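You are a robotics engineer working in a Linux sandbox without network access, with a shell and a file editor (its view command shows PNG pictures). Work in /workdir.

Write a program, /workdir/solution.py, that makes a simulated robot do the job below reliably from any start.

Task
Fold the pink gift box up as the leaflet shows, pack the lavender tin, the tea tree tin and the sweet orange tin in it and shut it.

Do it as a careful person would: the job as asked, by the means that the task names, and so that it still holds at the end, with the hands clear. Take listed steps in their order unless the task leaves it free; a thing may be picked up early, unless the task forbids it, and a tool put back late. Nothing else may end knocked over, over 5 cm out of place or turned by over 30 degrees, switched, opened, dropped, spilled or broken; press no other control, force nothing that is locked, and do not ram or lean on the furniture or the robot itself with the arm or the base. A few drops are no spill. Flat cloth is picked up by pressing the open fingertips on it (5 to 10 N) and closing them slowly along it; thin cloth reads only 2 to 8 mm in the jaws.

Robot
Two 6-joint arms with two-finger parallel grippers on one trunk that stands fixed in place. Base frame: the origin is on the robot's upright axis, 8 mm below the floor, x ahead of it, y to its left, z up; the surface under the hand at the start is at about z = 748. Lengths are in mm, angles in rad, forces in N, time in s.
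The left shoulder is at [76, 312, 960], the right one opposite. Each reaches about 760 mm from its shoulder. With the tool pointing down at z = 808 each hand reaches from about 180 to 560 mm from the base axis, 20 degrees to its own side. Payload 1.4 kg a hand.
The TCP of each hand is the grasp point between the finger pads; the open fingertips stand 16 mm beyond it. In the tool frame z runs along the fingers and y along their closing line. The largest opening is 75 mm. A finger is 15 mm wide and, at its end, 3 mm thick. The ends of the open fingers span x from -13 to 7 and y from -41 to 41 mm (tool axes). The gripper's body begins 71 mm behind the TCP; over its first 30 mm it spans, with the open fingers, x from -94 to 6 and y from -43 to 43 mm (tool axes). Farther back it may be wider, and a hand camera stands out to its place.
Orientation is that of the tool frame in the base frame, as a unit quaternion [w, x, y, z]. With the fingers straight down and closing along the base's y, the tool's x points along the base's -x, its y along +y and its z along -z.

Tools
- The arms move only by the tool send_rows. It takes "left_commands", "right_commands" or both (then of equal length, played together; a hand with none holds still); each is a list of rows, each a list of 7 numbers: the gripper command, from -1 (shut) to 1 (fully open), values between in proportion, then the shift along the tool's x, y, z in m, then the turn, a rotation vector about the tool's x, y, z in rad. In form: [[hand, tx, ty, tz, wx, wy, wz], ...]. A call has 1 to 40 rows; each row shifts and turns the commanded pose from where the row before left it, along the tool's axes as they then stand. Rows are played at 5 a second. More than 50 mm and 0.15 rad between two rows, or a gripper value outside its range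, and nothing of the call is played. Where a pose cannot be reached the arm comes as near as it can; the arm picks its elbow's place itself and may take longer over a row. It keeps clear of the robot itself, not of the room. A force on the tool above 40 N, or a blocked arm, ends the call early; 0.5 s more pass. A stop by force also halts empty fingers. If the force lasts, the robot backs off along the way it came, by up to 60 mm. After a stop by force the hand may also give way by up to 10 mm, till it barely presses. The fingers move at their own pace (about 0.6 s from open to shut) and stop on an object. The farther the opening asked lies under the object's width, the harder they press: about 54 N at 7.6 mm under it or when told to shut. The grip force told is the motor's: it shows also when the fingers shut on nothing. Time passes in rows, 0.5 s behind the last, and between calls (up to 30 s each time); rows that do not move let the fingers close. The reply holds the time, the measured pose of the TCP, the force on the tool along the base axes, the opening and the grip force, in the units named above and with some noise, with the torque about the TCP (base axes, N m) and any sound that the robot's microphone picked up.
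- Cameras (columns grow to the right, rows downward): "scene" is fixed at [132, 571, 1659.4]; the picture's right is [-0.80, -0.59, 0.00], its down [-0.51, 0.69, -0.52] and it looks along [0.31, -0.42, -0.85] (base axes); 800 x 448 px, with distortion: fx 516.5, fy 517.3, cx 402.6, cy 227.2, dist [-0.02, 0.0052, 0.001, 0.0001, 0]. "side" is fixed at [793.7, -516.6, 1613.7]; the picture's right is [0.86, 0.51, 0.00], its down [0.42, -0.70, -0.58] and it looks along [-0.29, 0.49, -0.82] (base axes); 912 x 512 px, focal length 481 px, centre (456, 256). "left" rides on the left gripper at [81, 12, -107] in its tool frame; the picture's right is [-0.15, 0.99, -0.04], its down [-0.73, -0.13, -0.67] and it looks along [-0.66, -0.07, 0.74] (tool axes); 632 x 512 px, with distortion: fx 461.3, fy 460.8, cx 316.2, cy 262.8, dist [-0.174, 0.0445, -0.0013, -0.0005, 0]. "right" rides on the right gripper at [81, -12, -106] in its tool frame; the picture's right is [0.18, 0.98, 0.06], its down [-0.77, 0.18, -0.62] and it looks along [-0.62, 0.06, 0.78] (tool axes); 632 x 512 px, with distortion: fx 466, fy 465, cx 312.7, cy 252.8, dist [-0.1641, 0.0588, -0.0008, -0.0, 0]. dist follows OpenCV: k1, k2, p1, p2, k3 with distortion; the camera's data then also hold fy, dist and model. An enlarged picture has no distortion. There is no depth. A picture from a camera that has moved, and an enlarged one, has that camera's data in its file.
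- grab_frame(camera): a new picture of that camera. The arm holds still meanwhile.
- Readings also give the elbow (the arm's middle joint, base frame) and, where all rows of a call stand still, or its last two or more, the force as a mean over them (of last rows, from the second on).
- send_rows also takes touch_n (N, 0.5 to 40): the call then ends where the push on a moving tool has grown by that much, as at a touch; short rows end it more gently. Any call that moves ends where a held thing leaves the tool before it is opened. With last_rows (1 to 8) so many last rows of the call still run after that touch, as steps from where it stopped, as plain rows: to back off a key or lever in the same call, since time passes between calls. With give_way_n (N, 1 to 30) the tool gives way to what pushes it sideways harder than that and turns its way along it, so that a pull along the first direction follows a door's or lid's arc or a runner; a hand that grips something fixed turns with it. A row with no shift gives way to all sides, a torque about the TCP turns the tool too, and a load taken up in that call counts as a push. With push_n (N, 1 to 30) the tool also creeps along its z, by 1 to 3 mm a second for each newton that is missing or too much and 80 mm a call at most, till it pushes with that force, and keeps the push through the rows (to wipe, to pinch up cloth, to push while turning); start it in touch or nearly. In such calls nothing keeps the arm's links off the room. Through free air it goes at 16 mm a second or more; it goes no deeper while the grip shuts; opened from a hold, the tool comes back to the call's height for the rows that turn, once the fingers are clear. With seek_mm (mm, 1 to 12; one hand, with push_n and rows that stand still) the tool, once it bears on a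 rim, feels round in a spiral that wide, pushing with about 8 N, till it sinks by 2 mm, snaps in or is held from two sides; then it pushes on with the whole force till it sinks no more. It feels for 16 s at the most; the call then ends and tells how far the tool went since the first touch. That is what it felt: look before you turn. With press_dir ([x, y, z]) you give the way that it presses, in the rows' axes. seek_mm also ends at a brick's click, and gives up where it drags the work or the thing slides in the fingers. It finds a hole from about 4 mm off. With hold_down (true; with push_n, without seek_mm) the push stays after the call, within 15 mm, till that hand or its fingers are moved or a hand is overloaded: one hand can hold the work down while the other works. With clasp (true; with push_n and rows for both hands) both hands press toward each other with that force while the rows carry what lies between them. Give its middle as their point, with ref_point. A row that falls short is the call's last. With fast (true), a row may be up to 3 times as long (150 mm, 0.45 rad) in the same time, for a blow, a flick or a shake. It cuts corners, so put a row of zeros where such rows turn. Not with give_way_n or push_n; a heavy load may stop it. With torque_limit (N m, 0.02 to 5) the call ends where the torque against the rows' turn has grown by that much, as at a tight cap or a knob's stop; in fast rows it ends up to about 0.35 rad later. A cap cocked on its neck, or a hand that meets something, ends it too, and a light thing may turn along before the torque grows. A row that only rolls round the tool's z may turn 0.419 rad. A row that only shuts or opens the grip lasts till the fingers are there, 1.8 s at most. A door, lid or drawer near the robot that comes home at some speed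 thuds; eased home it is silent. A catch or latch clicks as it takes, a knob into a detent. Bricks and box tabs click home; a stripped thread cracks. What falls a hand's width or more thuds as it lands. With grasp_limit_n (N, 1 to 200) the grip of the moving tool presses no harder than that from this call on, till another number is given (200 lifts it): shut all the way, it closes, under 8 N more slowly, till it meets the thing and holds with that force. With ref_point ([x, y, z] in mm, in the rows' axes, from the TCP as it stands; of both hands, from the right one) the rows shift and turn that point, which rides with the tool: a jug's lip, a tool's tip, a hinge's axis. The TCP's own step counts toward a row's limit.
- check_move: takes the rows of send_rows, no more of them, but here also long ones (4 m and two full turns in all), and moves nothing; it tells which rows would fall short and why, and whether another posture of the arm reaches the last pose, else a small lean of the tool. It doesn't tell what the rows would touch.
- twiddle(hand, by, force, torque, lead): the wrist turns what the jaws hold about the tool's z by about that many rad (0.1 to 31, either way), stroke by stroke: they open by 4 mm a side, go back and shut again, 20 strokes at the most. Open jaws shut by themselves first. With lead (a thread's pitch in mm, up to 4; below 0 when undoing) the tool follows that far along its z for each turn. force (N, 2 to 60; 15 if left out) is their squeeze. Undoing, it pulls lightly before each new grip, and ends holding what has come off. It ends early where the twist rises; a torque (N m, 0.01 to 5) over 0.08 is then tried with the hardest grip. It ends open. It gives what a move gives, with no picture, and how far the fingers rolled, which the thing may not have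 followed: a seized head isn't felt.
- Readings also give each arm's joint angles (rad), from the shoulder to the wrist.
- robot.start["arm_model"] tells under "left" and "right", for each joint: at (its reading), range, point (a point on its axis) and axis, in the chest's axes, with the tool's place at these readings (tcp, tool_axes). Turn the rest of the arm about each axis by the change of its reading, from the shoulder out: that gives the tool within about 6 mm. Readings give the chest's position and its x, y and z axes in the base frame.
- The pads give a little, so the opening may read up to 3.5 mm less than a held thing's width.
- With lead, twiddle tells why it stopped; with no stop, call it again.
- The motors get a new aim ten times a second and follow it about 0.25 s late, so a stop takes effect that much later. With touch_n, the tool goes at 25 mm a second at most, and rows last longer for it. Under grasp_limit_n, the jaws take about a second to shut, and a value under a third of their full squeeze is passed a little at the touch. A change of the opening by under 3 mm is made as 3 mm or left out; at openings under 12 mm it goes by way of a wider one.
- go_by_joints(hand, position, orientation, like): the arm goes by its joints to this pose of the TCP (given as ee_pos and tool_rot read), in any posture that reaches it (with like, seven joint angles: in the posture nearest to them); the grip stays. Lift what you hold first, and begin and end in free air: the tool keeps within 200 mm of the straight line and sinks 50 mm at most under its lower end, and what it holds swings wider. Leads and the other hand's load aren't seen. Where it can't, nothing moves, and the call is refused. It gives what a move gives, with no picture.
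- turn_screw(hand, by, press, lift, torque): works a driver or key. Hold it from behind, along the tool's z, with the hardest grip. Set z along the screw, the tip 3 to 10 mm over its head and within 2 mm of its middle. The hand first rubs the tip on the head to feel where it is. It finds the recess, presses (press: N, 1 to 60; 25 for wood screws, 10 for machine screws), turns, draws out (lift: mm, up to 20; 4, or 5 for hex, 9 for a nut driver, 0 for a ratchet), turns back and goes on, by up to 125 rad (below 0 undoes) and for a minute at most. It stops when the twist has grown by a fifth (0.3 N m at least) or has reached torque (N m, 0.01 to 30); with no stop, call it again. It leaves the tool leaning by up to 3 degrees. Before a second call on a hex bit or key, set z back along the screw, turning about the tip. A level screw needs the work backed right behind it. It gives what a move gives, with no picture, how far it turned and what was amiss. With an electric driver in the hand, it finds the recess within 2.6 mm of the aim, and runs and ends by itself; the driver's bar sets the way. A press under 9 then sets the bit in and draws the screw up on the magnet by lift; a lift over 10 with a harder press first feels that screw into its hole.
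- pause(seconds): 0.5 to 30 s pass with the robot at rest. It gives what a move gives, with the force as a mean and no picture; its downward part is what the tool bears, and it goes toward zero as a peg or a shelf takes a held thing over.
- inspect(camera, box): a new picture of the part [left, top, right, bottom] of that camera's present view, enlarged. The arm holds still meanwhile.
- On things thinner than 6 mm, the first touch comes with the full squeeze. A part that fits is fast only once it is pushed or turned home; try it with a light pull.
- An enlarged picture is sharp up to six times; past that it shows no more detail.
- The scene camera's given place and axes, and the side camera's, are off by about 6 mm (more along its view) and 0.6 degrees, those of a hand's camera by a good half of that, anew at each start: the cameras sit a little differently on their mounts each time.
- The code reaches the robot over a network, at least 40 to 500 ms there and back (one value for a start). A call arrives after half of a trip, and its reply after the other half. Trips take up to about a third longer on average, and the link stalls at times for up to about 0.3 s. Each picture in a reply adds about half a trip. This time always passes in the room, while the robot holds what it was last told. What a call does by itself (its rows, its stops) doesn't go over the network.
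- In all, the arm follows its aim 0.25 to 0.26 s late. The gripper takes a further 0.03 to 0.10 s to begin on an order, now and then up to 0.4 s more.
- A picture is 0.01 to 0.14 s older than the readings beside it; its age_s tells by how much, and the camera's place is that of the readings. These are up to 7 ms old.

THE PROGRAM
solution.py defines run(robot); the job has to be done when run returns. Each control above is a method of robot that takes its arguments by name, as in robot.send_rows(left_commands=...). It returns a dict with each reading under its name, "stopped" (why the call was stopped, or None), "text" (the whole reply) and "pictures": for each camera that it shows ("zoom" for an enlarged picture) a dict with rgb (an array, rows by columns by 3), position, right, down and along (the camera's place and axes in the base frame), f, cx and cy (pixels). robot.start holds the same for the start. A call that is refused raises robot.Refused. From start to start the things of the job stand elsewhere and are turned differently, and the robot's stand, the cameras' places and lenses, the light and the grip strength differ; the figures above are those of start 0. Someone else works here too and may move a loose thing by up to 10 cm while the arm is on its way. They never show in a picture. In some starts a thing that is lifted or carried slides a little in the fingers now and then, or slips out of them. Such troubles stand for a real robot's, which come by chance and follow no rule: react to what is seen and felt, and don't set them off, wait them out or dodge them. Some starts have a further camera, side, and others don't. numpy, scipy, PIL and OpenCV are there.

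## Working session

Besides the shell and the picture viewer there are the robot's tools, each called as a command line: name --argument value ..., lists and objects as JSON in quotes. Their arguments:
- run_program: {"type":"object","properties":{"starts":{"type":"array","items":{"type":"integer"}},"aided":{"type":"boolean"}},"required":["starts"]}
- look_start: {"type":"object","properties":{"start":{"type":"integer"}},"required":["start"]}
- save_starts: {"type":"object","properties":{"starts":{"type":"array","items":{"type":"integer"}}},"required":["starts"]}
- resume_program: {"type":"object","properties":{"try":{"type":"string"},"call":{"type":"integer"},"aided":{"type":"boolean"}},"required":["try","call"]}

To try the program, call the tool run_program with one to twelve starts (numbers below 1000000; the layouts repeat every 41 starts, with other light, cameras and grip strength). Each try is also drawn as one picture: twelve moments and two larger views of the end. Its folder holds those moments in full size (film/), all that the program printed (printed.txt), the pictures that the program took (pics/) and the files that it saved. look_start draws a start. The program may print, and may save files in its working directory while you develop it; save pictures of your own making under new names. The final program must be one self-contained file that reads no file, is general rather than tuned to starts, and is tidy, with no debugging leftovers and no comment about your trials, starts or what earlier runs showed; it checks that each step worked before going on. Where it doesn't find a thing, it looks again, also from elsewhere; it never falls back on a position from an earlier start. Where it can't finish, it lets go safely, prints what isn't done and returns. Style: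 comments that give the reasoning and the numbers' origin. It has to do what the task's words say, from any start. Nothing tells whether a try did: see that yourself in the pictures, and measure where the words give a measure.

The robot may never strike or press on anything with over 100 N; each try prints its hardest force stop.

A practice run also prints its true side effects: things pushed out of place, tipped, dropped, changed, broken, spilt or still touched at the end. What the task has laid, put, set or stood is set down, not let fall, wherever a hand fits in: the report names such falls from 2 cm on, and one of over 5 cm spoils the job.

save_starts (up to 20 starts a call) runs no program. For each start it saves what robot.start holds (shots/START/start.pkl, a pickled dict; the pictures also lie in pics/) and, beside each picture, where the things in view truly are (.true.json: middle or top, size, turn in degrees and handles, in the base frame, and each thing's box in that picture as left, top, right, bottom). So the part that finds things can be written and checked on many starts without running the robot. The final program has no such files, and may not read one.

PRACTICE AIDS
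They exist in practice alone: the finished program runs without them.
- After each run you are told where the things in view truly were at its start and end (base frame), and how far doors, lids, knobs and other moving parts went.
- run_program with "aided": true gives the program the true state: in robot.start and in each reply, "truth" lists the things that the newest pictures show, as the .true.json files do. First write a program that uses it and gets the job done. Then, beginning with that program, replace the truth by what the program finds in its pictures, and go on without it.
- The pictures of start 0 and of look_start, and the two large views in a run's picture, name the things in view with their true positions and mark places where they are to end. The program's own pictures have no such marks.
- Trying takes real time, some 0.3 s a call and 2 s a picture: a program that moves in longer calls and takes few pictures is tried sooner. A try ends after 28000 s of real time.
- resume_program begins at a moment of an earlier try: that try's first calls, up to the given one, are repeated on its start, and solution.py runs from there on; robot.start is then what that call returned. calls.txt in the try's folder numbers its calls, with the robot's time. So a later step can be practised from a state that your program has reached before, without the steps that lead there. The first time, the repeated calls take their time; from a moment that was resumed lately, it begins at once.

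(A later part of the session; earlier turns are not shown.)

View /workdir/runs/115_start1042/film.png

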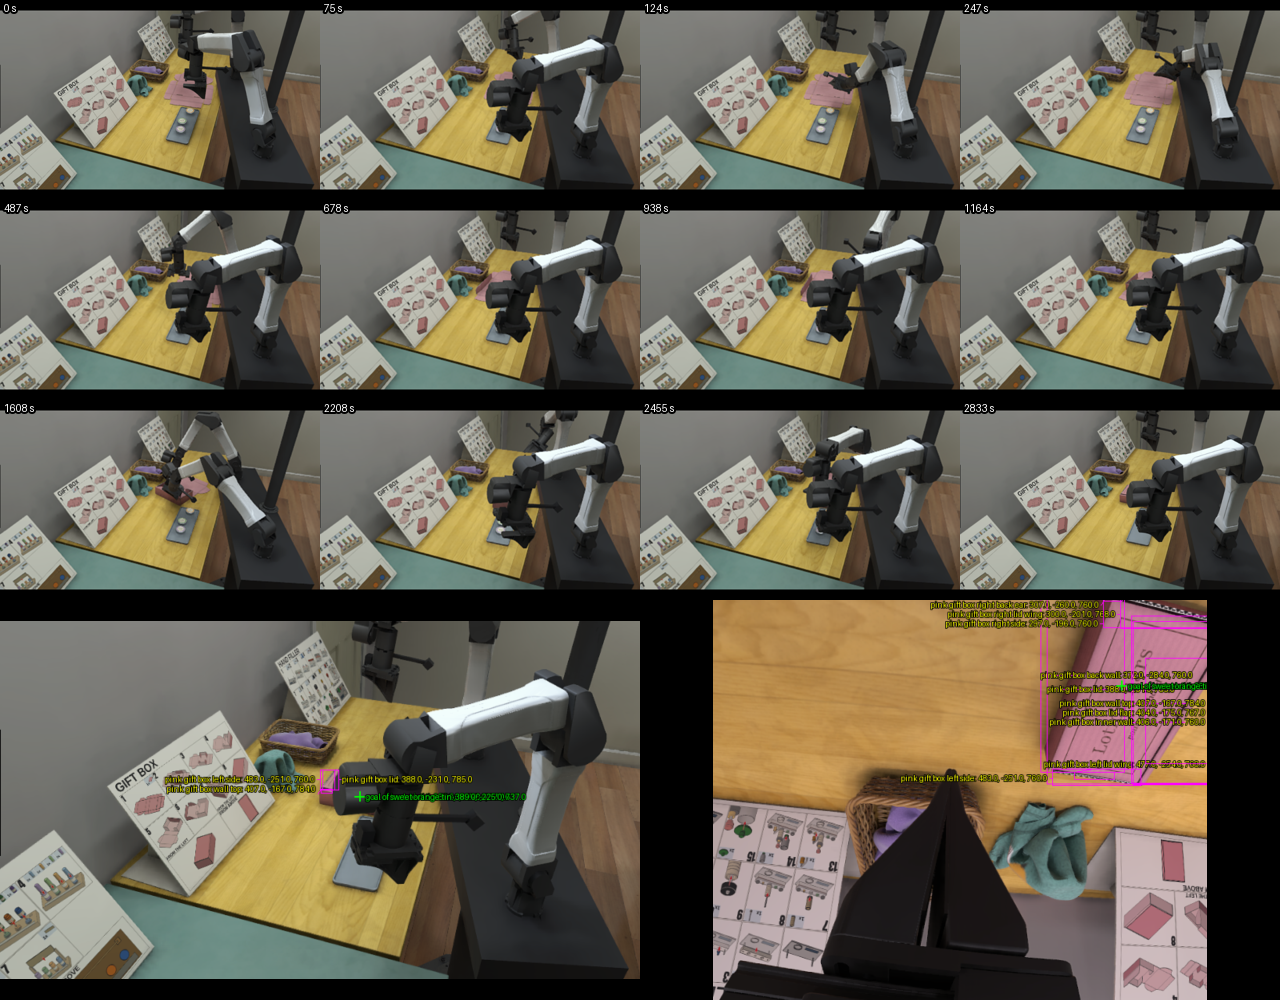

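View /workdir/pics/w.png

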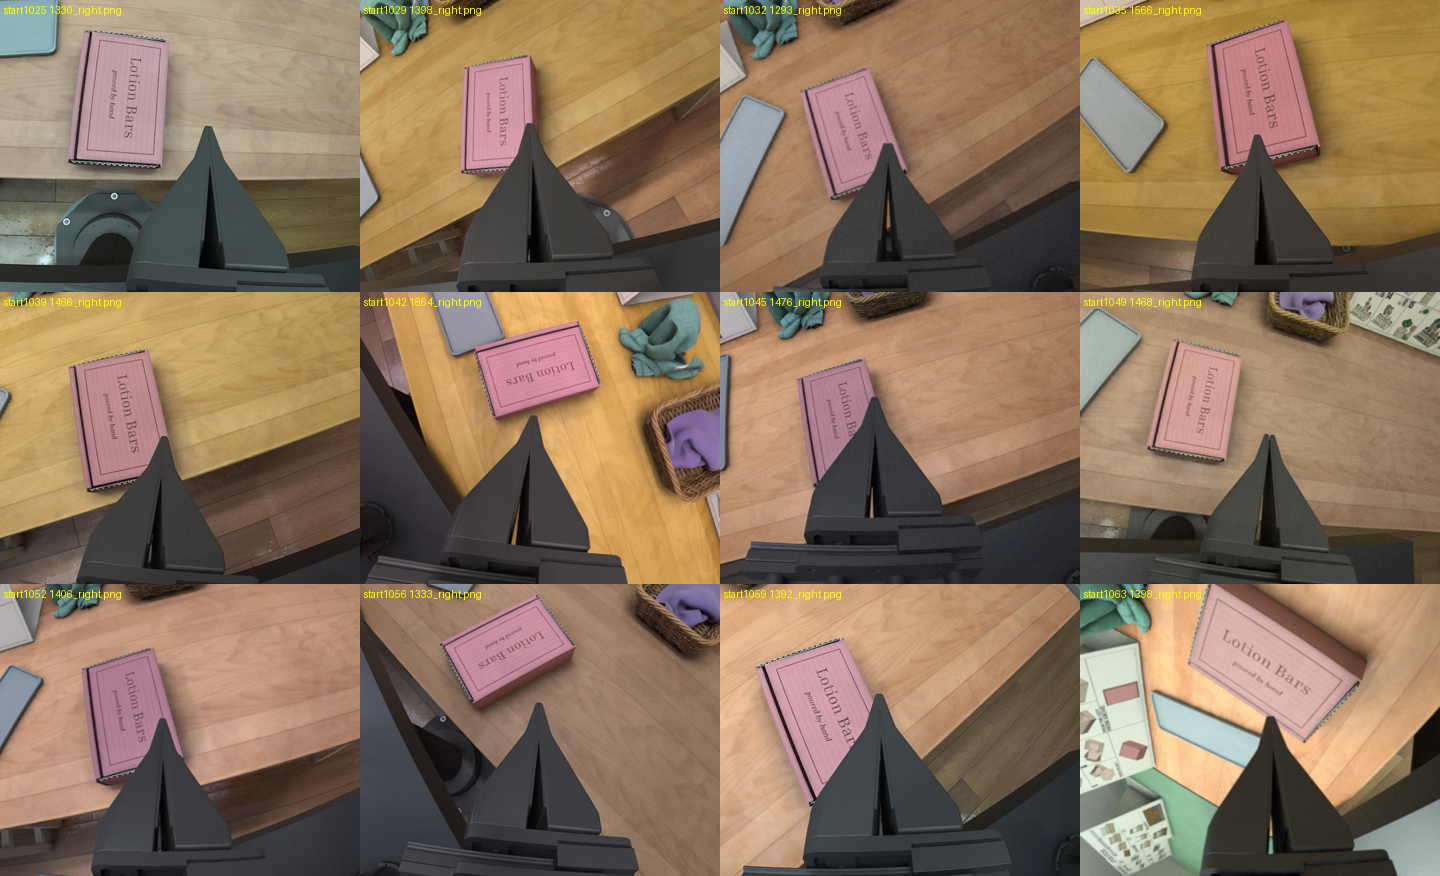

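```bash
cd /workdir && head -5 runs/115_start1042/calls.txt | cut -c1-300; grep -n -i -E "stop|held" runs/115_start1042/calls.txt | cut -c1-260 | head; cat src/90_main.py
```

```text
1 1.0 s go_by_joints
2 1.8 s go_by_joints
3 1.9 s check_move
4 6.0 s send_rows
5 6.1 s check_move


# ---------------------------------------------------------------------------
# The job
# ---------------------------------------------------------------------------

def lift_off(rig, arm):
    """Take the push off a hand, set down any tin that it holds, open it and lift it."""
    tip, axes = arm.pose()
    arm.goal, arm.bearing = arm.q + arm.slack(), 0.0
    rig.move(arm, [arm.goal] * 3, np.outer([0.6, 0.25, 0], arm.force))
    if arm.squeeze > 20 and abs(arm.opening - 2 * TIN_RADIUS) < 5:
        rig.move(arm, arm.line([(np.r_[tip[:2], rig.belief.table() + 5], axes)], 6))
        arm.goal = arm.q + arm.slack()
    if arm.opening > EMPTY:
        rig.move(arm, [arm.goal] * 2, None, [arm.grip, min(arm.opening + 45, FULL_OPENING)])
    try:
        rise(rig, arm)
    except Failed:          # the shoulder and the elbow can always lift the hand
        rig.move(arm, arm.swing(arm.goal - [0, 0.3, 0.15, 0, 0, 0]), np.zeros(3))


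def withdraw(rig, trouble):
    """Take both hands up, the one that holds the box down last; one that is hemmed in waits its turn."""
    print("Backing off:", trouble)
    P("TROUBLE", trouble, [f.name for f in traceback.extract_tb(trouble.__traceback__)])  # DEV
    for arm in rig.arms.values():           # so that the next try goes about it differently
        arm.shunned.append(arm.aim)
    down = sorted(rig.arms.values(), key=lambda arm: arm.opening < EMPTY)
    for arm in 3 * down:
        if arm in down:
            try:
                lift_off(rig, arm)
                down.remove(arm)
            except Failed:
                rig.anchor(arm)
    rig.belief.nudged(15.0)


def attempt(rig, step, *details, elsewhere=False):
    """Try a step once, and see what has come of it."""
    try:
        make_room(rig, lambda: step(rig, *details), elsewhere)
        perform(step(rig, *details))
        for arm in rig.arms.values():
            arm.shunned = []
    except (Failed, rig.robot.Refused) as trouble:
        withdraw(rig, trouble)
    for arm in rig.arms.values():
        if arm.adrift:
            rig.anchor(arm)
    rig.belief.nudged(3.0)
    rig.belief.doubt([name for name, spread in rig.belief.spreads().items() if 0 < spread < rad(3)], 1.5)
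    observe(rig)


def achieve(rig, done, step, *details, tries=4):
    for tried in range(tries):
        if done():
            return
        attempt(rig, step, *details, elsewhere=tried > 1)
    if not done():
        raise Failed(f"{tries} tries did not do it")


def stands(rig, name, degrees):
    return lambda: rig.belief.angles()[name] > rad(degrees)


def fold_up(rig, name, fold, least):
    """Fold a panel over to `fold` degrees, or farther if it then springs back to under `least`."""
    short, misses = 0.0, 0      # what is let pass once further strokes gain little; strokes that slipped
    for stroke in itertools.count():
        before = np.degrees(rig.belief.angles()[name])
        if before > least - short:
            return
        if stroke == 10:
            raise Failed(f"the {name} does not stay up")
        attempt(rig, raise_panel, name, rad(min(fold, 175)), misses)
        after = np.degrees(rig.belief.angles()[name])
        short += 2.5 * (before > least - 10)
        misses += after < min(before + 8, least - 10)
        if before > 20:
            fold += np.clip((least + 4 - after) / 0.64, 0, 10)


def fold_sides(rig):
    for name in sorted(("side+", "side-"), key=lambda name: -next(raise_panel(rig, name, 0))):
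        fold_up(rig, name, 163, 86)


def fold_ears(rig, names=EARS):
    for name in names:
        if not stands(rig, name, 80)():
            attempt(rig, fold_ear, name)
        achieve(rig, stands(rig, name, 76), fold_ear, name)


def check_ears(rig, names):
    """Handling the blank shifts the ears, and one that juts out by 20 degrees jams the wall beneath it."""
    rig.belief.doubt(names, 8)
    observe(rig)
    fold_ears(rig, names)


def fold_front(rig):
    belief = rig.belief
    for _ in range(7):
        if not front_stands(belief):
            achieve(rig, lambda: inner_height(belief) > 11, raise_panel, "inner", rad(50))
            if not stands(rig, "front", 15)():
                check_ears(rig, EARS)
            for name in ("side+", "side-"):
                if not stands(rig, name, 87)():
                    attempt(rig, right_wall, name)
            attempt(rig, roll_front)
        if front_stands(belief):
            attempt(rig, press_front)
        for _ in range(2):      # tabs that only stand on the floor let go when the wall is handled
            if front_stands(belief) and not rig.clicked:
                attempt(rig, right_wall, "front")
        if front_stands(belief):
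            return
    raise Failed("the front's tabs do not click home")


def mend_front(rig):
    if not front_stands(rig.belief):
        fold_front(rig)


def fold_lid(rig):
    """A wing that leans out by 5 degrees would land on the side wall's top and stop the lid."""
    for name, fold, least in (("wing+", 159, 88), ("wing-", 159, 88), ("flap", 121, 58)):
        fold_up(rig, name, fold, least)
        mend_front(rig)


def fold_back(rig):
    if not stands(rig, "back", 20)():
        check_ears(rig, EARS[2:])
    achieve(rig, stands(rig, "back", 9), lift_back)
    achieve(rig, stands(rig, "back", 33), raise_back)
    mend_front(rig)


def pack_tins(rig):
    for name in 2 * list(TIN_RINGS):        # the second round makes sure that all are still there
        for tried in range(9):
            locate_tin(rig, name)
            # A tin that has only fallen into the box is taken up and set down, if that can be done.
            if packed(rig.belief, name) and (name in rig.set_down or tried > 4):
                rig.set_down.add(name)
                break
            attempt(rig, pack_tin, name, tried < 3)
        else:
            raise Failed(f"the {name} does not get into the box")


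def shut_box(rig):
    for _ in range(6):
        attempt(rig, press_lid if lid_slope(rig.belief) > rad(70) else close_lid)
        if lid_slope(rig.belief) > rad(85):     # the pictures give the slope to within about 4 degrees
            return
    raise Failed("the lid does not stay shut")


STAGES = [("finding the things", survey), ("folding the sides up", fold_sides), ("folding the ears in", fold_ears),
          ("rolling the front wall in", fold_front), ("folding the lid's wings and flap", fold_lid),
          ("raising the back wall", fold_back), ("packing the tins", pack_tins), ("shutting the lid", shut_box)]


def work(rig, stages):
    """Go through the stages, taking one up again after a setback; returns those that are not done."""
    setbacks = 0
    while stages and setbacks < 3:
        try:
            if setbacks and rig.belief.clutter:
                observe(rig)
            stages[0][1](rig)
            stages = stages[1:]
        except (Failed, rig.robot.Refused) as trouble:
            setbacks += 1
            withdraw(rig, trouble)
    for arm in rig.arms.values():
        with contextlib.suppress(Failed, rig.robot.Refused):
            park(rig, arm)
    return [name for name, _ in stages]


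def run(robot):
    undone = work(Rig(robot), STAGES)
    print("Not done: " + ", ".join(undone) if undone else "The box is folded, packed and shut.")
```

run_program --starts '[1067,1068,1069,1071,1072,1074,1077,1078,1081,1082,1084,1085]'

```text
start 1067: the program ran to its end; ended at 2236 s after 1424 calls; force stops 0; side effects: none; picture: runs/116_start1067/film.png
truly, at the start (base frame, mm): pink gift box middle [349.0, -151.0, 739.0], turned 174.0 degrees; lavender tin middle [360.0, 245.0, 751.0], turned 104.0 degrees; pink gift box inside top [349.0, -152.0, 741.0], turned 174.0 degrees; tea tree tin middle [504.0, 167.0, 751.0], turned -113.0 degrees; sweet orange tin middle [426.0, 185.0, 751.0], turned 41.0 degrees; pink gift box front wall middle [358.0, -65.0, 739.0], turned to -0.0 degrees (shut 90.0, open 0.0); pink gift box wall top middle [360.0, -38.0, 739.0], turned to -0.0 degrees (shut 90.0, open 0.0); pink gift box inner wall middle [363.0, -11.0, 739.0], turned to -0.0 degrees (shut 90.0, open 0.0); pink gift box right front ear middle [238.0, -51.0, 739.0], turned to -0.0 degrees (shut 90.0, open 0.0); pink gift box right side middle [229.0, -138.0, 739.0], turned to 0.0 degrees (shut 90.0, open 0.0); pink gift box back wall middle [340.0, -236.0, 739.0], turned to -0.0 degrees (shut 90.0, open 0.0); pink gift box left front ear middle [478.0, -76.0, 739.0], turned to -0.0 degrees (shut 90.0, open 0.0); pink gift box left side middle [469.0, -163.0, 739.0], turned to 0.0 degrees (shut 90.0, open 0.0); pink gift box right back ear middle [220.0, -223.0, 739.0], turned to 0.0 degrees (shut 90.0, open 0.0); pink gift box left back ear middle [460.0, -248.0, 739.0], turned to 0.0 degrees (shut 90.0, open 0.0); pink gift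 box lid middle [332.0, -316.0, 739.0], turned to -0.0 degrees (shut 90.0, open 0.0)
truly, at the end (base frame, mm): pink gift box middle [344.0, -20.0, 739.0], turned 178.0 degrees; lavender tin middle [403.0, -25.0, 749.0], turned 159.0 degrees; pink gift box inside top [344.0, -22.0, 741.0], turned 178.0 degrees; tea tree tin middle [288.0, -22.0, 749.0], turned 164.0 degrees; sweet orange tin middle [347.0, -23.0, 749.0], turned 161.0 degrees; tin tray middle [441.0, 192.0, 743.0], turned -123.0 degrees; pink gift box back wall middle [341.0, -83.0, 763.0], turned to 87.2 degrees (shut 90.0, open 0.0); pink gift box right back ear middle [272.0, -76.0, 763.0], turned to 89.4 degrees (shut 90.0, open 0.0); pink gift box left back ear middle [411.0, -81.0, 764.0], turned to 89.4 degrees (shut 90.0, open 0.0); purple washcloth middle [635.0, -338.0, 766.0], its own corners [[647.0, -332.0, 748.0], [735.0, -322.0, 757.0], [744.0, -302.0, 764.0], [540.0, -256.0, 765.0]], 25% lying open; small wicker basket middle [631.0, -328.0, 773.0], turned -102.0 degrees; pink gift box lid middle [343.0, -28.0, 789.0], turned to 90.9 degrees (shut 90.0, open 0.0); pink gift box wall top middle [346.0, 38.0, 787.0], turned to 87.5 degrees (shut 90.0, open 0.0); pink gift box right front ear middle [278.0, 40.0, 763.0], turned to 89.6 degrees (shut 90.0, open 0.0); pink gift box front wall middle [346.0, 41.0, 763.0], turned to 89.4 degrees (shut 90.0, open 0.0); pink gift box lid flap middle [345.0, 30.0, 771.0], turned to 88.5 degrees (shut 90.0, open 0.0)
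truly, parts that move: pink gift box front wall turns from 90 (shut) to 0 (open) degrees: -0 at the start, -2.8 to 90.6 on the way, 89.4 at the end; pink gift box wall top turns from 90 (shut) to 0 (open) degrees: -0 at the start, -0.1 to 97.9 on the way, 87.5 at the end; pink gift box inner wall turns from 90 (shut) to 0 (open) degrees: -0 at the start, -0 to 109.5 on the way, 91.6 at the end; pink gift box right front ear turns from 90 (shut) to 0 (open) degrees: -0 at the start, -34.7 to 147.8 on the way, 89.6 at the end; pink gift box right side turns from 90 (shut) to 0 (open) degrees: 0 at the start, 0 to 150.3 on the way, 89.7 at the end; pink gift box back wall turns from 90 (shut) to 0 (open) degrees: -0 at the start, -1.3 to 90.6 on the way, 87.2 at the end; pink gift box left front ear turns from 90 (shut) to 0 (open) degrees: -0 at the start, -18.4 to 146.8 on the way, 89.6 at the end; pink gift box left side turns from 90 (shut) to 0 (open) degrees: 0 at the start, 0 to 145 on the way, 89.3 at the end
Backing off: right hand would fall short: row 3 (row 3: the arm would meet the robot's body; short by 6.0 mm and 0.052 rad; another posture of the arm reaches the last pose)
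The box is folded, packed and shut.

start 1068: the program ran to its end; ended at 2465 s after 1548 calls; force stops 0; side effects: none; picture: runs/116_start1068/film.png
truly, at the start (base frame, mm): pink gift box middle [484.0, -207.0, 748.0], turned 144.0 degrees; lavender tin middle [386.0, 86.0, 760.0], turned 57.0 degrees; pink gift box inside top [483.0, -208.0, 750.0], turned 144.0 degrees; tea tree tin middle [460.0, 128.0, 760.0], turned -132.0 degrees; sweet orange tin middle [509.0, 187.0, 760.0], turned -95.0 degrees; pink gift box right back ear middle [337.0, -204.0, 748.0], turned to 0.0 degrees (shut 90.0, open 0.0); pink gift box right lid wing middle [296.0, -278.0, 748.0], turned to 0.0 degrees (shut 90.0, open 0.0); pink gift box right side middle [387.0, -136.0, 748.0], turned to 0.0 degrees (shut 90.0, open 0.0); pink gift box back wall middle [434.0, -276.0, 748.0], turned to -0.0 degrees (shut 90.0, open 0.0); pink gift box lid middle [386.0, -341.0, 748.0], turned to -0.0 degrees (shut 90.0, open 0.0); pink gift box right front ear middle [439.0, -65.0, 748.0], turned to -0.0 degrees (shut 90.0, open 0.0); pink gift box lid flap middle [341.0, -402.0, 748.0], turned to 0.0 degrees (shut 90.0, open 0.0); pink gift box front wall middle [535.0, -138.0, 748.0], turned to -0.0 degrees (shut 90.0, open 0.0); pink gift box left back ear middle [531.0, -347.0, 748.0], turned to 0.0 degrees (shut 90.0, open 0.0); pink gift box left lid wing middle [473.0, -408.0, 748.0], turned to 0.0 degrees (shut 90.0, open 0.0); pink gift box wall top middle [551.0, -115.0, 748.0], turned to -0.0 degrees (shut 90.0, open 0.0)
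truly, at the end (base frame, mm): pink gift box middle [387.0, -88.0, 748.0], turned -178.0 degrees; lavender tin middle [442.0, -89.0, 758.0], turned -56.0 degrees; pink gift box inside top [387.0, -90.0, 750.0], turned -178.0 degrees; tea tree tin middle [329.0, -95.0, 758.0], turned -1.0 degrees; sweet orange tin middle [388.0, -93.0, 758.0], turned -163.0 degrees; pink gift box right back ear middle [319.0, -149.0, 773.0], turned to 89.4 degrees (shut 90.0, open 0.0); pink gift box back wall middle [389.0, -151.0, 773.0], turned to 87.2 degrees (shut 90.0, open 0.0); pink gift box lid middle [387.0, -95.0, 798.0], turned to 90.7 degrees (shut 90.0, open 0.0); pink gift box right lid wing middle [295.0, -95.0, 781.0], turned to 91.4 degrees (shut 90.0, open 0.0); pink gift box left back ear middle [459.0, -144.0, 773.0], turned to 89.4 degrees (shut 90.0, open 0.0); pink gift box right side middle [290.0, -91.0, 773.0], turned to 89.3 degrees (shut 90.0, open 0.0); tin tray middle [425.0, 137.0, 752.0], turned 141.0 degrees; pink gift box left lid wing middle [478.0, -88.0, 781.0], turned to 93.1 degrees (shut 90.0, open 0.0); pink gift box left side middle [483.0, -84.0, 773.0], turned to 89.3 degrees (shut 90.0, open 0.0); pink gift box wall top middle [385.0, -29.0, 797.0], turned to 87.1 degrees (shut 90.0, open 0.0); pink gift box lid flap middle [385.0, -38.0, 781.0], turned to 88.6 degrees (shut 90.0, open 0.0)
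truly, parts that move: pink gift box right back ear turns from 90 (shut) to 0 (open) degrees: 0 at the start, -69.3 to 136 on the way, 89.4 at the end; pink gift box right lid wing turns from 90 (shut) to 0 (open) degrees: 0 at the start, 0 to 157 on the way, 91.4 at the end; pink gift box right side turns from 90 (shut) to 0 (open) degrees: 0 at the start, 0 to 160.1 on the way, 89.3 at the end; pink gift box back wall turns from 90 (shut) to 0 (open) degrees: -0 at the start, -0.3 to 90.6 on the way, 87.2 at the end; pink gift box lid turns from 90 (shut) to 0 (open) degrees: -0 at the start, -0.1 to 91.1 on the way, 90.7 at the end; pink gift box right front ear turns from 90 (shut) to 0 (open) degrees: -0 at the start, -69.1 to 136.7 on the way, 89.6 at the end; pink gift box lid flap turns from 90 (shut) to 0 (open) degrees: 0 at the start, 0 to 125.5 on the way, 88.6 at the end; pink gift box front wall turns from 90 (shut) to 0 (open) degrees: -0 at the start, -2.5 to 90.8 on the way, 89.4 at the end
Backing off: stopped in row 4 (left hand): the held thing left the tool; the commanded pose is now the measured one
Backing off: an arm fell short
Backing off: the fingers do not get down over the front wall
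The box is folded, packed and shut.

start 1069: the program ran to its end; ended at 2455 s after 1416 calls; force stops 0; side effects: none; picture: runs/116_start1069/film.png
truly, at the start (base frame, mm): pink gift box middle [377.0, -166.0, 738.0], turned 171.0 degrees; lavender tin middle [368.0, 188.0, 750.0], turned 4.0 degrees; pink gift box inside top [376.0, -168.0, 739.0], turned 171.0 degrees; tea tree tin middle [371.0, 263.0, 750.0], turned -170.0 degrees; sweet orange tin middle [359.0, 119.0, 750.0], turned 153.0 degrees; pink gift box right front ear middle [272.0, -60.0, 738.0], turned to -0.0 degrees (shut 90.0, open 0.0); pink gift box front wall middle [390.0, -81.0, 738.0], turned to -0.0 degrees (shut 90.0, open 0.0); pink gift box wall top middle [395.0, -54.0, 738.0], turned to -0.0 degrees (shut 90.0, open 0.0); pink gift box inner wall middle [399.0, -28.0, 738.0], turned to -0.0 degrees (shut 90.0, open 0.0); pink gift box right side middle [258.0, -147.0, 738.0], turned to 0.0 degrees (shut 90.0, open 0.0); pink gift box right back ear middle [244.0, -231.0, 738.0], turned to 0.0 degrees (shut 90.0, open 0.0); pink gift box back wall middle [363.0, -251.0, 738.0], turned to -0.0 degrees (shut 90.0, open 0.0); pink gift box left front ear middle [510.0, -99.0, 738.0], turned to -0.0 degrees (shut 90.0, open 0.0); pink gift box left side middle [496.0, -185.0, 738.0], turned to 0.0 degrees (shut 90.0, open 0.0); tin tray middle [370.0, 193.0, 742.0], turned -16.0 degrees; pink gift box left back ear middle [482.0, -269.0, 738.0], turned to 0.0 degrees (shut 90.0, open 0.0)
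truly, at the end (base frame, mm): pink gift box middle [388.0, -88.0, 738.0], turned 173.0 degrees; lavender tin middle [445.0, -102.0, 748.0], turned -68.0 degrees; pink gift box inside top [388.0, -90.0, 739.0], turned 173.0 degrees; tea tree tin middle [334.0, -87.0, 748.0], turned -84.0 degrees; sweet orange tin middle [393.0, -93.0, 748.0], turned 170.0 degrees; tin tray middle [370.0, 193.0, 742.0], turned -16.0 degrees; pink gift box back wall middle [381.0, -151.0, 762.0], turned to 87.2 degrees (shut 90.0, open 0.0); pink gift box right back ear middle [312.0, -138.0, 762.0], turned to 89.4 degrees (shut 90.0, open 0.0); pink gift box left back ear middle [451.0, -155.0, 762.0], turned to 89.4 degrees (shut 90.0, open 0.0); pink gift box lid middle [388.0, -96.0, 788.0], turned to 91.0 degrees (shut 90.0, open 0.0); pink gift box right lid wing middle [297.0, -81.0, 770.0], turned to 91.2 degrees (shut 90.0, open 0.0); pink gift box right side middle [292.0, -77.0, 762.0], turned to 89.4 degrees (shut 90.0, open 0.0); pink gift box left lid wing middle [479.0, -103.0, 770.0], turned to 91.8 degrees (shut 90.0, open 0.0); pink gift box left side middle [484.0, -100.0, 762.0], turned to 89.4 degrees (shut 90.0, open 0.0); pink gift box wall top middle [396.0, -30.0, 786.0], turned to 85.9 degrees (shut 90.0, open 0.0); pink gift box lid flap middle [395.0, -39.0, 770.0], turned to 88.4 degrees (shut 90.0, open 0.0)
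truly, parts that move: pink gift box right front ear turns from 90 (shut) to 0 (open) degrees: -0 at the start, -56.3 to 147.1 on the way, 89.6 at the end; pink gift box front wall turns from 90 (shut) to 0 (open) degrees: -0 at the start, -2.9 to 90.6 on the way, 89.4 at the end; pink gift box wall top turns from 90 (shut) to 0 (open) degrees: -0 at the start, -0.1 to 97.9 on the way, 85.9 at the end; pink gift box inner wall turns from 90 (shut) to 0 (open) degrees: -0 at the start, -0 to 110.1 on the way, 93.2 at the end; pink gift box right side turns from 90 (shut) to 0 (open) degrees: 0 at the start, 0 to 156.7 on the way, 89.4 at the end; pink gift box right back ear turns from 90 (shut) to 0 (open) degrees: 0 at the start, -56.6 to 156.5 on the way, 89.4 at the end; pink gift box back wall turns from 90 (shut) to 0 (open) degrees: -0 at the start, -1.9 to 90.6 on the way, 87.2 at the end; pink gift box left front ear turns from 90 (shut) to 0 (open) degrees: -0 at the start, -47.7 to 147.3 on the way, 89.6 at the end
Backing off: the sweet orange tin is not where it was
The box is folded, packed and shut.

start 1071: the program ran to its end; ended at 2349 s after 1275 calls; force stops 0; side effects: none; picture: runs/116_start1071/film.png
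truly, at the start (base frame, mm): pink gift box middle [435.0, -111.0, 748.0], turned 159.0 degrees; lavender tin middle [526.0, 176.0, 760.0], turned -146.0 degrees; pink gift box inside top [434.0, -113.0, 749.0], turned 159.0 degrees; tea tree tin middle [585.0, 154.0, 760.0], turned 108.0 degrees; sweet orange tin middle [663.0, 108.0, 760.0], turned 118.0 degrees; pink gift box right side middle [322.0, -68.0, 748.0], turned to -0.0 degrees (shut 90.0, open 0.0); pink gift box right back ear middle [292.0, -148.0, 748.0], turned to 0.0 degrees (shut 90.0, open 0.0); pink gift box back wall middle [404.0, -191.0, 748.0], turned to -0.0 degrees (shut 90.0, open 0.0); pink gift box right lid wing middle [272.0, -230.0, 748.0], turned to 0.0 degrees (shut 90.0, open 0.0); pink gift box right front ear middle [354.0, 13.0, 748.0], turned to -0.0 degrees (shut 90.0, open 0.0); pink gift box lid middle [376.0, -267.0, 748.0], turned to -0.0 degrees (shut 90.0, open 0.0); pink gift box front wall middle [466.0, -31.0, 748.0], turned to -0.0 degrees (shut 90.0, open 0.0); pink gift box wall top middle [476.0, -6.0, 748.0], turned to -0.0 degrees (shut 90.0, open 0.0); pink gift box inner wall middle [485.0, 19.0, 748.0], turned to -0.0 degrees (shut 90.0, open 0.0); pink gift box lid flap middle [348.0, -338.0, 748.0], turned to 0.0 degrees (shut 90.0, open 0.0); pink gift box left side middle [548.0, -155.0, 748.0], turned to 0.0 degrees (shut 90.0, open 0.0)
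truly, at the end (base frame, mm): pink gift box middle [405.0, -126.0, 748.0], turned 176.0 degrees; lavender tin middle [465.0, -134.0, 758.0], turned 135.0 degrees; pink gift box inside top [405.0, -128.0, 749.0], turned 176.0 degrees; tea tree tin middle [347.0, -125.0, 758.0], turned 173.0 degrees; sweet orange tin middle [409.0, -127.0, 758.0], turned 130.0 degrees; pink gift box right back ear middle [331.0, -179.0, 772.0], turned to 89.4 degrees (shut 90.0, open 0.0); pink gift box back wall middle [401.0, -188.0, 772.0], turned to 87.2 degrees (shut 90.0, open 0.0); pink gift box lid middle [405.0, -133.0, 798.0], turned to 90.7 degrees (shut 90.0, open 0.0); pink gift box left back ear middle [471.0, -189.0, 772.0], turned to 89.4 degrees (shut 90.0, open 0.0); pink gift box right lid wing middle [314.0, -123.0, 780.0], turned to 91.7 degrees (shut 90.0, open 0.0); pink gift box right side middle [309.0, -119.0, 772.0], turned to 89.3 degrees (shut 90.0, open 0.0); pink gift box left lid wing middle [496.0, -136.0, 780.0], turned to 93.2 degrees (shut 90.0, open 0.0); pink gift box left side middle [502.0, -133.0, 772.0], turned to 89.3 degrees (shut 90.0, open 0.0); pink gift box wall top middle [409.0, -67.0, 796.0], turned to 89.0 degrees (shut 90.0, open 0.0); pink gift box lid flap middle [409.0, -76.0, 780.0], turned to 88.6 degrees (shut 90.0, open 0.0); pink gift box right front ear middle [342.0, -63.0, 772.0], turned to 89.6 degrees (shut 90.0, open 0.0)
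truly, parts that move: pink gift box right side turns from 90 (shut) to 0 (open) degrees: -0 at the start, -0 to 150.1 on the way, 89.3 at the end; pink gift box right back ear turns from 90 (shut) to 0 (open) degrees: 0 at the start, -34.5 to 137.9 on the way, 89.4 at the end; pink gift box back wall turns from 90 (shut) to 0 (open) degrees: -0 at the start, -0.3 to 90.6 on the way, 87.2 at the end; pink gift box right lid wing turns from 90 (shut) to 0 (open) degrees: 0 at the start, 0 to 157.4 on the way, 91.7 at the end; pink gift box right front ear turns from 90 (shut) to 0 (open) degrees: -0 at the start, -34.1 to 157.5 on the way, 89.6 at the end; pink gift box lid turns from 90 (shut) to 0 (open) degrees: -0 at the start, -0.1 to 91.2 on the way, 90.7 at the end; pink gift box front wall turns from 90 (shut) to 0 (open) degrees: -0 at the start, -4.4 to 90.7 on the way, 89.4 at the end; pink gift box wall top turns from 90 (shut) to 0 (open) degrees: -0 at the start, -0.1 to 97.6 on the way, 89 at the end
Backing off: the sweet orange tin is not where it was
Backing off: the sweet orange tin is not where it was
Backing off: the sweet orange tin is not where it was
The box is folded, packed and shut.

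start 1072: the program ran to its end; ended at 2387 s after 1459 calls; force stops 0; side effects: none; picture: runs/116_start1072/film.png
truly, at the start (base frame, mm): pink gift box middle [455.0, -95.0, 739.0], turned 168.0 degrees; lavender tin middle [520.0, 312.0, 751.0], turned 10.0 degrees; pink gift box inside top [454.0, -97.0, 741.0], turned 168.0 degrees; tea tree tin middle [375.0, 191.0, 751.0], turned -99.0 degrees; sweet orange tin middle [433.0, 260.0, 751.0], turned -102.0 degrees; pink gift box right side middle [337.0, -70.0, 739.0], turned to 0.0 degrees (shut 90.0, open 0.0); pink gift box right front ear middle [356.0, 16.0, 739.0], turned to -0.0 degrees (shut 90.0, open 0.0); pink gift box right back ear middle [319.0, -153.0, 739.0], turned to 0.0 degrees (shut 90.0, open 0.0); tin tray middle [451.0, 269.0, 743.0], turned 129.0 degrees; pink gift box right lid wing middle [312.0, -237.0, 739.0], turned to 0.0 degrees (shut 90.0, open 0.0); pink gift box front wall middle [473.0, -12.0, 739.0], turned to -0.0 degrees (shut 90.0, open 0.0); pink gift box back wall middle [436.0, -179.0, 739.0], turned to -0.0 degrees (shut 90.0, open 0.0); pink gift box wall top middle [479.0, 15.0, 739.0], turned to -0.0 degrees (shut 90.0, open 0.0); pink gift box inner wall middle [484.0, 41.0, 739.0], turned to -0.0 degrees (shut 90.0, open 0.0); pink gift box lid middle [419.0, -258.0, 739.0], turned to -0.0 degrees (shut 90.0, open 0.0); pink gift box left side middle [573.0, -121.0, 739.0], turned to 0.0 degrees (shut 90.0, open 0.0)
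truly, at the end (base frame, mm): pink gift box middle [387.0, -74.0, 739.0], turned 178.0 degrees; lavender tin middle [443.0, -80.0, 749.0], turned -39.0 degrees; pink gift box inside top [387.0, -76.0, 741.0], turned 178.0 degrees; tea tree tin middle [331.0, -77.0, 749.0], turned 15.0 degrees; sweet orange tin middle [387.0, -79.0, 749.0], turned -146.0 degrees; tin tray middle [451.0, 269.0, 743.0], turned 129.0 degrees; pink gift box right back ear middle [315.0, -130.0, 764.0], turned to 89.4 degrees (shut 90.0, open 0.0); pink gift box back wall middle [385.0, -137.0, 764.0], turned to 87.2 degrees (shut 90.0, open 0.0); pink gift box left back ear middle [455.0, -135.0, 764.0], turned to 89.4 degrees (shut 90.0, open 0.0); pink gift box lid middle [387.0, -81.0, 789.0], turned to 90.7 degrees (shut 90.0, open 0.0); pink gift box right lid wing middle [296.0, -74.0, 772.0], turned to 91.1 degrees (shut 90.0, open 0.0); pink gift box right side middle [291.0, -70.0, 764.0], turned to 89.3 degrees (shut 90.0, open 0.0); pink gift box left lid wing middle [478.0, -81.0, 772.0], turned to 92.4 degrees (shut 90.0, open 0.0); pink gift box left side middle [484.0, -78.0, 764.0], turned to 89.3 degrees (shut 90.0, open 0.0); pink gift box wall top middle [390.0, -15.0, 788.0], turned to 85.0 degrees (shut 90.0, open 0.0); pink gift box lid flap middle [389.0, -24.0, 772.0], turned to 88.6 degrees (shut 90.0, open 0.0)
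truly, parts that move: pink gift box right side turns from 90 (shut) to 0 (open) degrees: 0 at the start, 0 to 145.9 on the way, 89.3 at the end; pink gift box right front ear turns from 90 (shut) to 0 (open) degrees: -0 at the start, -20 to 147.8 on the way, 89.6 at the end; pink gift box right back ear turns from 90 (shut) to 0 (open) degrees: 0 at the start, -20.2 to 138.3 on the way, 89.4 at the end; pink gift box right lid wing turns from 90 (shut) to 0 (open) degrees: 0 at the start, 0 to 161.5 on the way, 91.1 at the end; pink gift box front wall turns from 90 (shut) to 0 (open) degrees: -0 at the start, -3.6 to 90.6 on the way, 89.4 at the end; pink gift box back wall turns from 90 (shut) to 0 (open) degrees: -0 at the start, -0.7 to 90.6 on the way, 87.2 at the end; pink gift box wall top turns from 90 (shut) to 0 (open) degrees: -0 at the start, -0.1 to 97 on the way, 85 at the end; pink gift box inner wall turns from 90 (shut) to 0 (open) degrees: -0 at the start, -0 to 110.3 on the way, 94.2 at the end
The box is folded, packed and shut.

start 1074: the program ran to its end; ended at 2391 s after 1354 calls; force stops 0; side effects: none; picture: runs/116_start1074/film.png
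truly, at the start (base frame, mm): pink gift box middle [405.0, -35.0, 742.0], turned 163.0 degrees; lavender tin middle [367.0, 343.0, 754.0], turned 120.0 degrees; pink gift box inside top [405.0, -37.0, 744.0], turned 163.0 degrees; tea tree tin middle [438.0, 311.0, 754.0], turned 38.0 degrees; sweet orange tin middle [294.0, 413.0, 754.0], turned -165.0 degrees; pink gift box right side middle [290.0, 0.0, 742.0], turned to 0.0 degrees (shut 90.0, open 0.0); pink gift box right front ear middle [316.0, 84.0, 742.0], turned to -0.0 degrees (shut 90.0, open 0.0); pink gift box right back ear middle [265.0, -81.0, 742.0], turned to 0.0 degrees (shut 90.0, open 0.0); tin tray middle [385.0, 348.0, 746.0], turned -132.0 degrees; pink gift box front wall middle [431.0, 47.0, 742.0], turned to -0.0 degrees (shut 90.0, open 0.0); pink gift box wall top middle [439.0, 73.0, 742.0], turned to -0.0 degrees (shut 90.0, open 0.0); pink gift box inner wall middle [447.0, 98.0, 742.0], turned to -0.0 degrees (shut 90.0, open 0.0); pink gift box back wall middle [380.0, -117.0, 742.0], turned to -0.0 degrees (shut 90.0, open 0.0); pink gift box right lid wing middle [251.0, -164.0, 742.0], turned to 0.0 degrees (shut 90.0, open 0.0); pink gift box lid middle [356.0, -194.0, 742.0], turned to -0.0 degrees (shut 90.0, open 0.0); pink gift box left side middle [520.0, -71.0, 742.0], turned to 0.0 degrees (shut 90.0, open 0.0)
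truly, at the end (base frame, mm): pink gift box middle [378.0, -86.0, 742.0], turned 174.0 degrees; lavender tin middle [433.0, -96.0, 752.0], turned 98.0 degrees; pink gift box inside top [378.0, -88.0, 744.0], turned 174.0 degrees; tea tree tin middle [322.0, -86.0, 752.0], turned 101.0 degrees; sweet orange tin middle [382.0, -90.0, 752.0], turned 59.0 degrees; tin tray middle [385.0, 348.0, 746.0], turned -132.0 degrees; pink gift box back wall middle [372.0, -149.0, 767.0], turned to 87.2 degrees (shut 90.0, open 0.0); pink gift box right back ear middle [303.0, -138.0, 766.0], turned to 89.4 degrees (shut 90.0, open 0.0); pink gift box left back ear middle [441.0, -151.0, 766.0], turned to 89.4 degrees (shut 90.0, open 0.0); pink gift box lid middle [377.0, -94.0, 792.0], turned to 91.3 degrees (shut 90.0, open 0.0); pink gift box right lid wing middle [286.0, -82.0, 774.0], turned to 90.9 degrees (shut 90.0, open 0.0); pink gift box right side middle [282.0, -77.0, 767.0], turned to 90.2 degrees (shut 90.0, open 0.0); pink gift box left lid wing middle [468.0, -99.0, 774.0], turned to 92.7 degrees (shut 90.0, open 0.0); pink gift box left side middle [474.0, -96.0, 767.0], turned to 90.4 degrees (shut 90.0, open 0.0); pink gift box wall top middle [383.0, -28.0, 791.0], turned to 86.8 degrees (shut 90.0, open 0.0); pink gift box lid flap middle [383.0, -36.0, 774.0], turned to 88.1 degrees (shut 90.0, open 0.0)
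truly, parts that move: pink gift box right side turns from 90 (shut) to 0 (open) degrees: 0 at the start, 0 to 155.6 on the way, 90.2 at the end; pink gift box right front ear turns from 90 (shut) to 0 (open) degrees: -0 at the start, -55.8 to 136.9 on the way, 89.6 at the end; pink gift box right back ear turns from 90 (shut) to 0 (open) degrees: 0 at the start, -56.2 to 157.1 on the way, 89.4 at the end; pink gift box front wall turns from 90 (shut) to 0 (open) degrees: -0 at the start, -3.1 to 90.6 on the way, 89.4 at the end; pink gift box wall top turns from 90 (shut) to 0 (open) degrees: -0 at the start, -0 to 97.6 on the way, 86.8 at the end; pink gift box inner wall turns from 90 (shut) to 0 (open) degrees: -0 at the start, -0 to 112.6 on the way, 92.3 at the end; pink gift box back wall turns from 90 (shut) to 0 (open) degrees: -0 at the start, -1.5 to 90.6 on the way, 87.2 at the end; pink gift box right lid wing turns from 90 (shut) to 0 (open) degrees: 0 at the start, 0 to 161 on the way, 90.9 at the end
The box is folded, packed and shut.

start 1077: the program ran to its end; ended at 1936 s after 1215 calls; force stops 0; side effects: none; picture: runs/116_start1077/film.png
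truly, at the start (base frame, mm): pink gift box middle [414.0, -34.0, 739.0], turned -159.0 degrees; lavender tin middle [468.0, 307.0, 751.0], turned 25.0 degrees; pink gift box inside top [415.0, -36.0, 740.0], turned -159.0 degrees; tea tree tin middle [520.0, 363.0, 751.0], turned 12.0 degrees; sweet orange tin middle [376.0, 289.0, 751.0], turned 144.0 degrees; pink gift box right front ear middle [270.0, 4.0, 739.0], turned to -0.0 degrees (shut 90.0, open 0.0); pink gift box right side middle [301.0, -78.0, 739.0], turned to -0.0 degrees (shut 90.0, open 0.0); pink gift box front wall middle [383.0, 46.0, 739.0], turned to -0.0 degrees (shut 90.0, open 0.0); pink gift box right back ear middle [332.0, -157.0, 739.0], turned to 0.0 degrees (shut 90.0, open 0.0); pink gift box wall top middle [373.0, 71.0, 739.0], turned to -0.0 degrees (shut 90.0, open 0.0); pink gift box inner wall middle [363.0, 97.0, 739.0], turned to -0.0 degrees (shut 90.0, open 0.0); pink gift box back wall middle [445.0, -114.0, 739.0], turned to -0.0 degrees (shut 90.0, open 0.0); pink gift box right lid wing middle [373.0, -231.0, 739.0], turned to 0.0 degrees (shut 90.0, open 0.0); pink gift box left front ear middle [495.0, 91.0, 739.0], turned to -0.0 degrees (shut 90.0, open 0.0); pink gift box lid middle [474.0, -189.0, 739.0], turned to -0.0 degrees (shut 90.0, open 0.0); pink gift box left side middle [527.0, 10.0, 739.0], turned to 0.0 degrees (shut 90.0, open 0.0)
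truly, at the end (base frame, mm): pink gift box middle [398.0, -70.0, 739.0], turned 177.0 degrees; lavender tin middle [455.0, -75.0, 749.0], turned 10.0 degrees; pink gift box inside top [398.0, -72.0, 740.0], turned 177.0 degrees; tea tree tin middle [340.0, -69.0, 749.0], turned 26.0 degrees; sweet orange tin middle [399.0, -72.0, 749.0], turned 172.0 degrees; tin tray middle [452.0, 327.0, 743.0], turned 131.0 degrees; pink gift box right back ear middle [326.0, -125.0, 763.0], turned to 89.4 degrees (shut 90.0, open 0.0); pink gift box back wall middle [395.0, -133.0, 763.0], turned to 87.2 degrees (shut 90.0, open 0.0); pink gift box left back ear middle [465.0, -132.0, 763.0], turned to 89.4 degrees (shut 90.0, open 0.0); pink gift box lid middle [398.0, -77.0, 788.0], turned to 90.9 degrees (shut 90.0, open 0.0); pink gift box right lid wing middle [306.0, -69.0, 771.0], turned to 90.6 degrees (shut 90.0, open 0.0); pink gift box right side middle [302.0, -65.0, 763.0], turned to 90.0 degrees (shut 90.0, open 0.0); pink gift box left lid wing middle [489.0, -79.0, 771.0], turned to 91.5 degrees (shut 90.0, open 0.0); pink gift box left side middle [495.0, -75.0, 763.0], turned to 89.4 degrees (shut 90.0, open 0.0); pink gift box wall top middle [401.0, -12.0, 787.0], turned to 87.9 degrees (shut 90.0, open 0.0); pink gift box lid flap middle [401.0, -20.0, 771.0], turned to 88.5 degrees (shut 90.0, open 0.0)
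truly, parts that move: pink gift box right front ear turns from 90 (shut) to 0 (open) degrees: -0 at the start, -49.7 to 147.5 on the way, 89.6 at the end; pink gift box right side turns from 90 (shut) to 0 (open) degrees: -0 at the start, -0 to 153.9 on the way, 90 at the end; pink gift box front wall turns from 90 (shut) to 0 (open) degrees: -0 at the start, -4.6 to 90.8 on the way, 89.4 at the end; pink gift box right back ear turns from 90 (shut) to 0 (open) degrees: 0 at the start, -50.1 to 136.4 on the way, 89.4 at the end; pink gift box wall top turns from 90 (shut) to 0 (open) degrees: -0 at the start, -0.1 to 97.3 on the way, 87.9 at the end; pink gift box inner wall turns from 90 (shut) to 0 (open) degrees: -0 at the start, -0 to 109.3 on the way, 91.3 at the end; pink gift box back wall turns from 90 (shut) to 0 (open) degrees: -0 at the start, -2.7 to 90.6 on the way, 87.2 at the end; pink gift box right lid wing turns from 90 (shut) to 0 (open) degrees: 0 at the start, 0 to 155.8 on the way, 90.6 at the end
The box is folded, packed and shut.

start 1078: the program ran to its end; ended at 2689 s after 1467 calls; force stops 0; side effects: none; picture: runs/116_start1078/film.png
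truly, at the start (base frame, mm): pink gift box middle [459.0, -233.0, 748.0], turned 139.0 degrees; lavender tin middle [624.0, 131.0, 760.0], turned -148.0 degrees; pink gift box inside top [458.0, -234.0, 750.0], turned 139.0 degrees; tea tree tin middle [581.0, 211.0, 760.0], turned -50.0 degrees; sweet orange tin middle [628.0, 29.0, 760.0], turned 45.0 degrees; pink gift box right back ear middle [312.0, -219.0, 748.0], turned to 0.0 degrees (shut 90.0, open 0.0); pink gift box right side middle [368.0, -154.0, 748.0], turned to 0.0 degrees (shut 90.0, open 0.0); pink gift box right lid wing middle [266.0, -289.0, 748.0], turned to 0.0 degrees (shut 90.0, open 0.0); pink gift box right front ear middle [425.0, -88.0, 748.0], turned to -0.0 degrees (shut 90.0, open 0.0); pink gift box back wall middle [403.0, -298.0, 748.0], turned to -0.0 degrees (shut 90.0, open 0.0); pink gift box lid middle [351.0, -359.0, 748.0], turned to -0.0 degrees (shut 90.0, open 0.0); pink gift box front wall middle [515.0, -168.0, 748.0], turned to -0.0 degrees (shut 90.0, open 0.0); pink gift box wall top middle [533.0, -147.0, 748.0], turned to -0.0 degrees (shut 90.0, open 0.0); pink gift box inner wall middle [550.0, -127.0, 748.0], turned to -0.0 degrees (shut 90.0, open 0.0); pink gift box lid flap middle [301.0, -416.0, 748.0], turned to 0.0 degrees (shut 90.0, open 0.0); pink gift box left back ear middle [495.0, -376.0, 748.0], turned to 0.0 degrees (shut 90.0, open 0.0)
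truly, at the end (base frame, mm): pink gift box middle [385.0, -121.0, 748.0], turned 173.0 degrees; lavender tin middle [441.0, -129.0, 758.0], turned 110.0 degrees; pink gift box inside top [385.0, -122.0, 750.0], turned 173.0 degrees; tea tree tin middle [326.0, -120.0, 758.0], turned -95.0 degrees; sweet orange tin middle [384.0, -127.0, 758.0], turned 62.0 degrees; pink gift box right back ear middle [310.0, -171.0, 772.0], turned to 89.4 degrees (shut 90.0, open 0.0); pink gift box back wall middle [378.0, -183.0, 772.0], turned to 87.2 degrees (shut 90.0, open 0.0); pink gift box left back ear middle [447.0, -187.0, 772.0], turned to 89.4 degrees (shut 90.0, open 0.0); pink gift box lid middle [385.0, -128.0, 798.0], turned to 91.1 degrees (shut 90.0, open 0.0); pink gift box right lid wing middle [293.0, -114.0, 780.0], turned to 89.4 degrees (shut 90.0, open 0.0); pink gift box right side middle [290.0, -110.0, 772.0], turned to 90.1 degrees (shut 90.0, open 0.0); pink gift box left lid wing middle [476.0, -136.0, 780.0], turned to 90.3 degrees (shut 90.0, open 0.0); pink gift box left side middle [481.0, -132.0, 772.0], turned to 90.3 degrees (shut 90.0, open 0.0); pink gift box wall top middle [392.0, -63.0, 797.0], turned to 84.7 degrees (shut 90.0, open 0.0); pink gift box lid flap middle [391.0, -71.0, 780.0], turned to 88.3 degrees (shut 90.0, open 0.0); pink gift box inner wall middle [392.0, -66.0, 773.0], turned to 94.4 degrees (shut 90.0, open 0.0)
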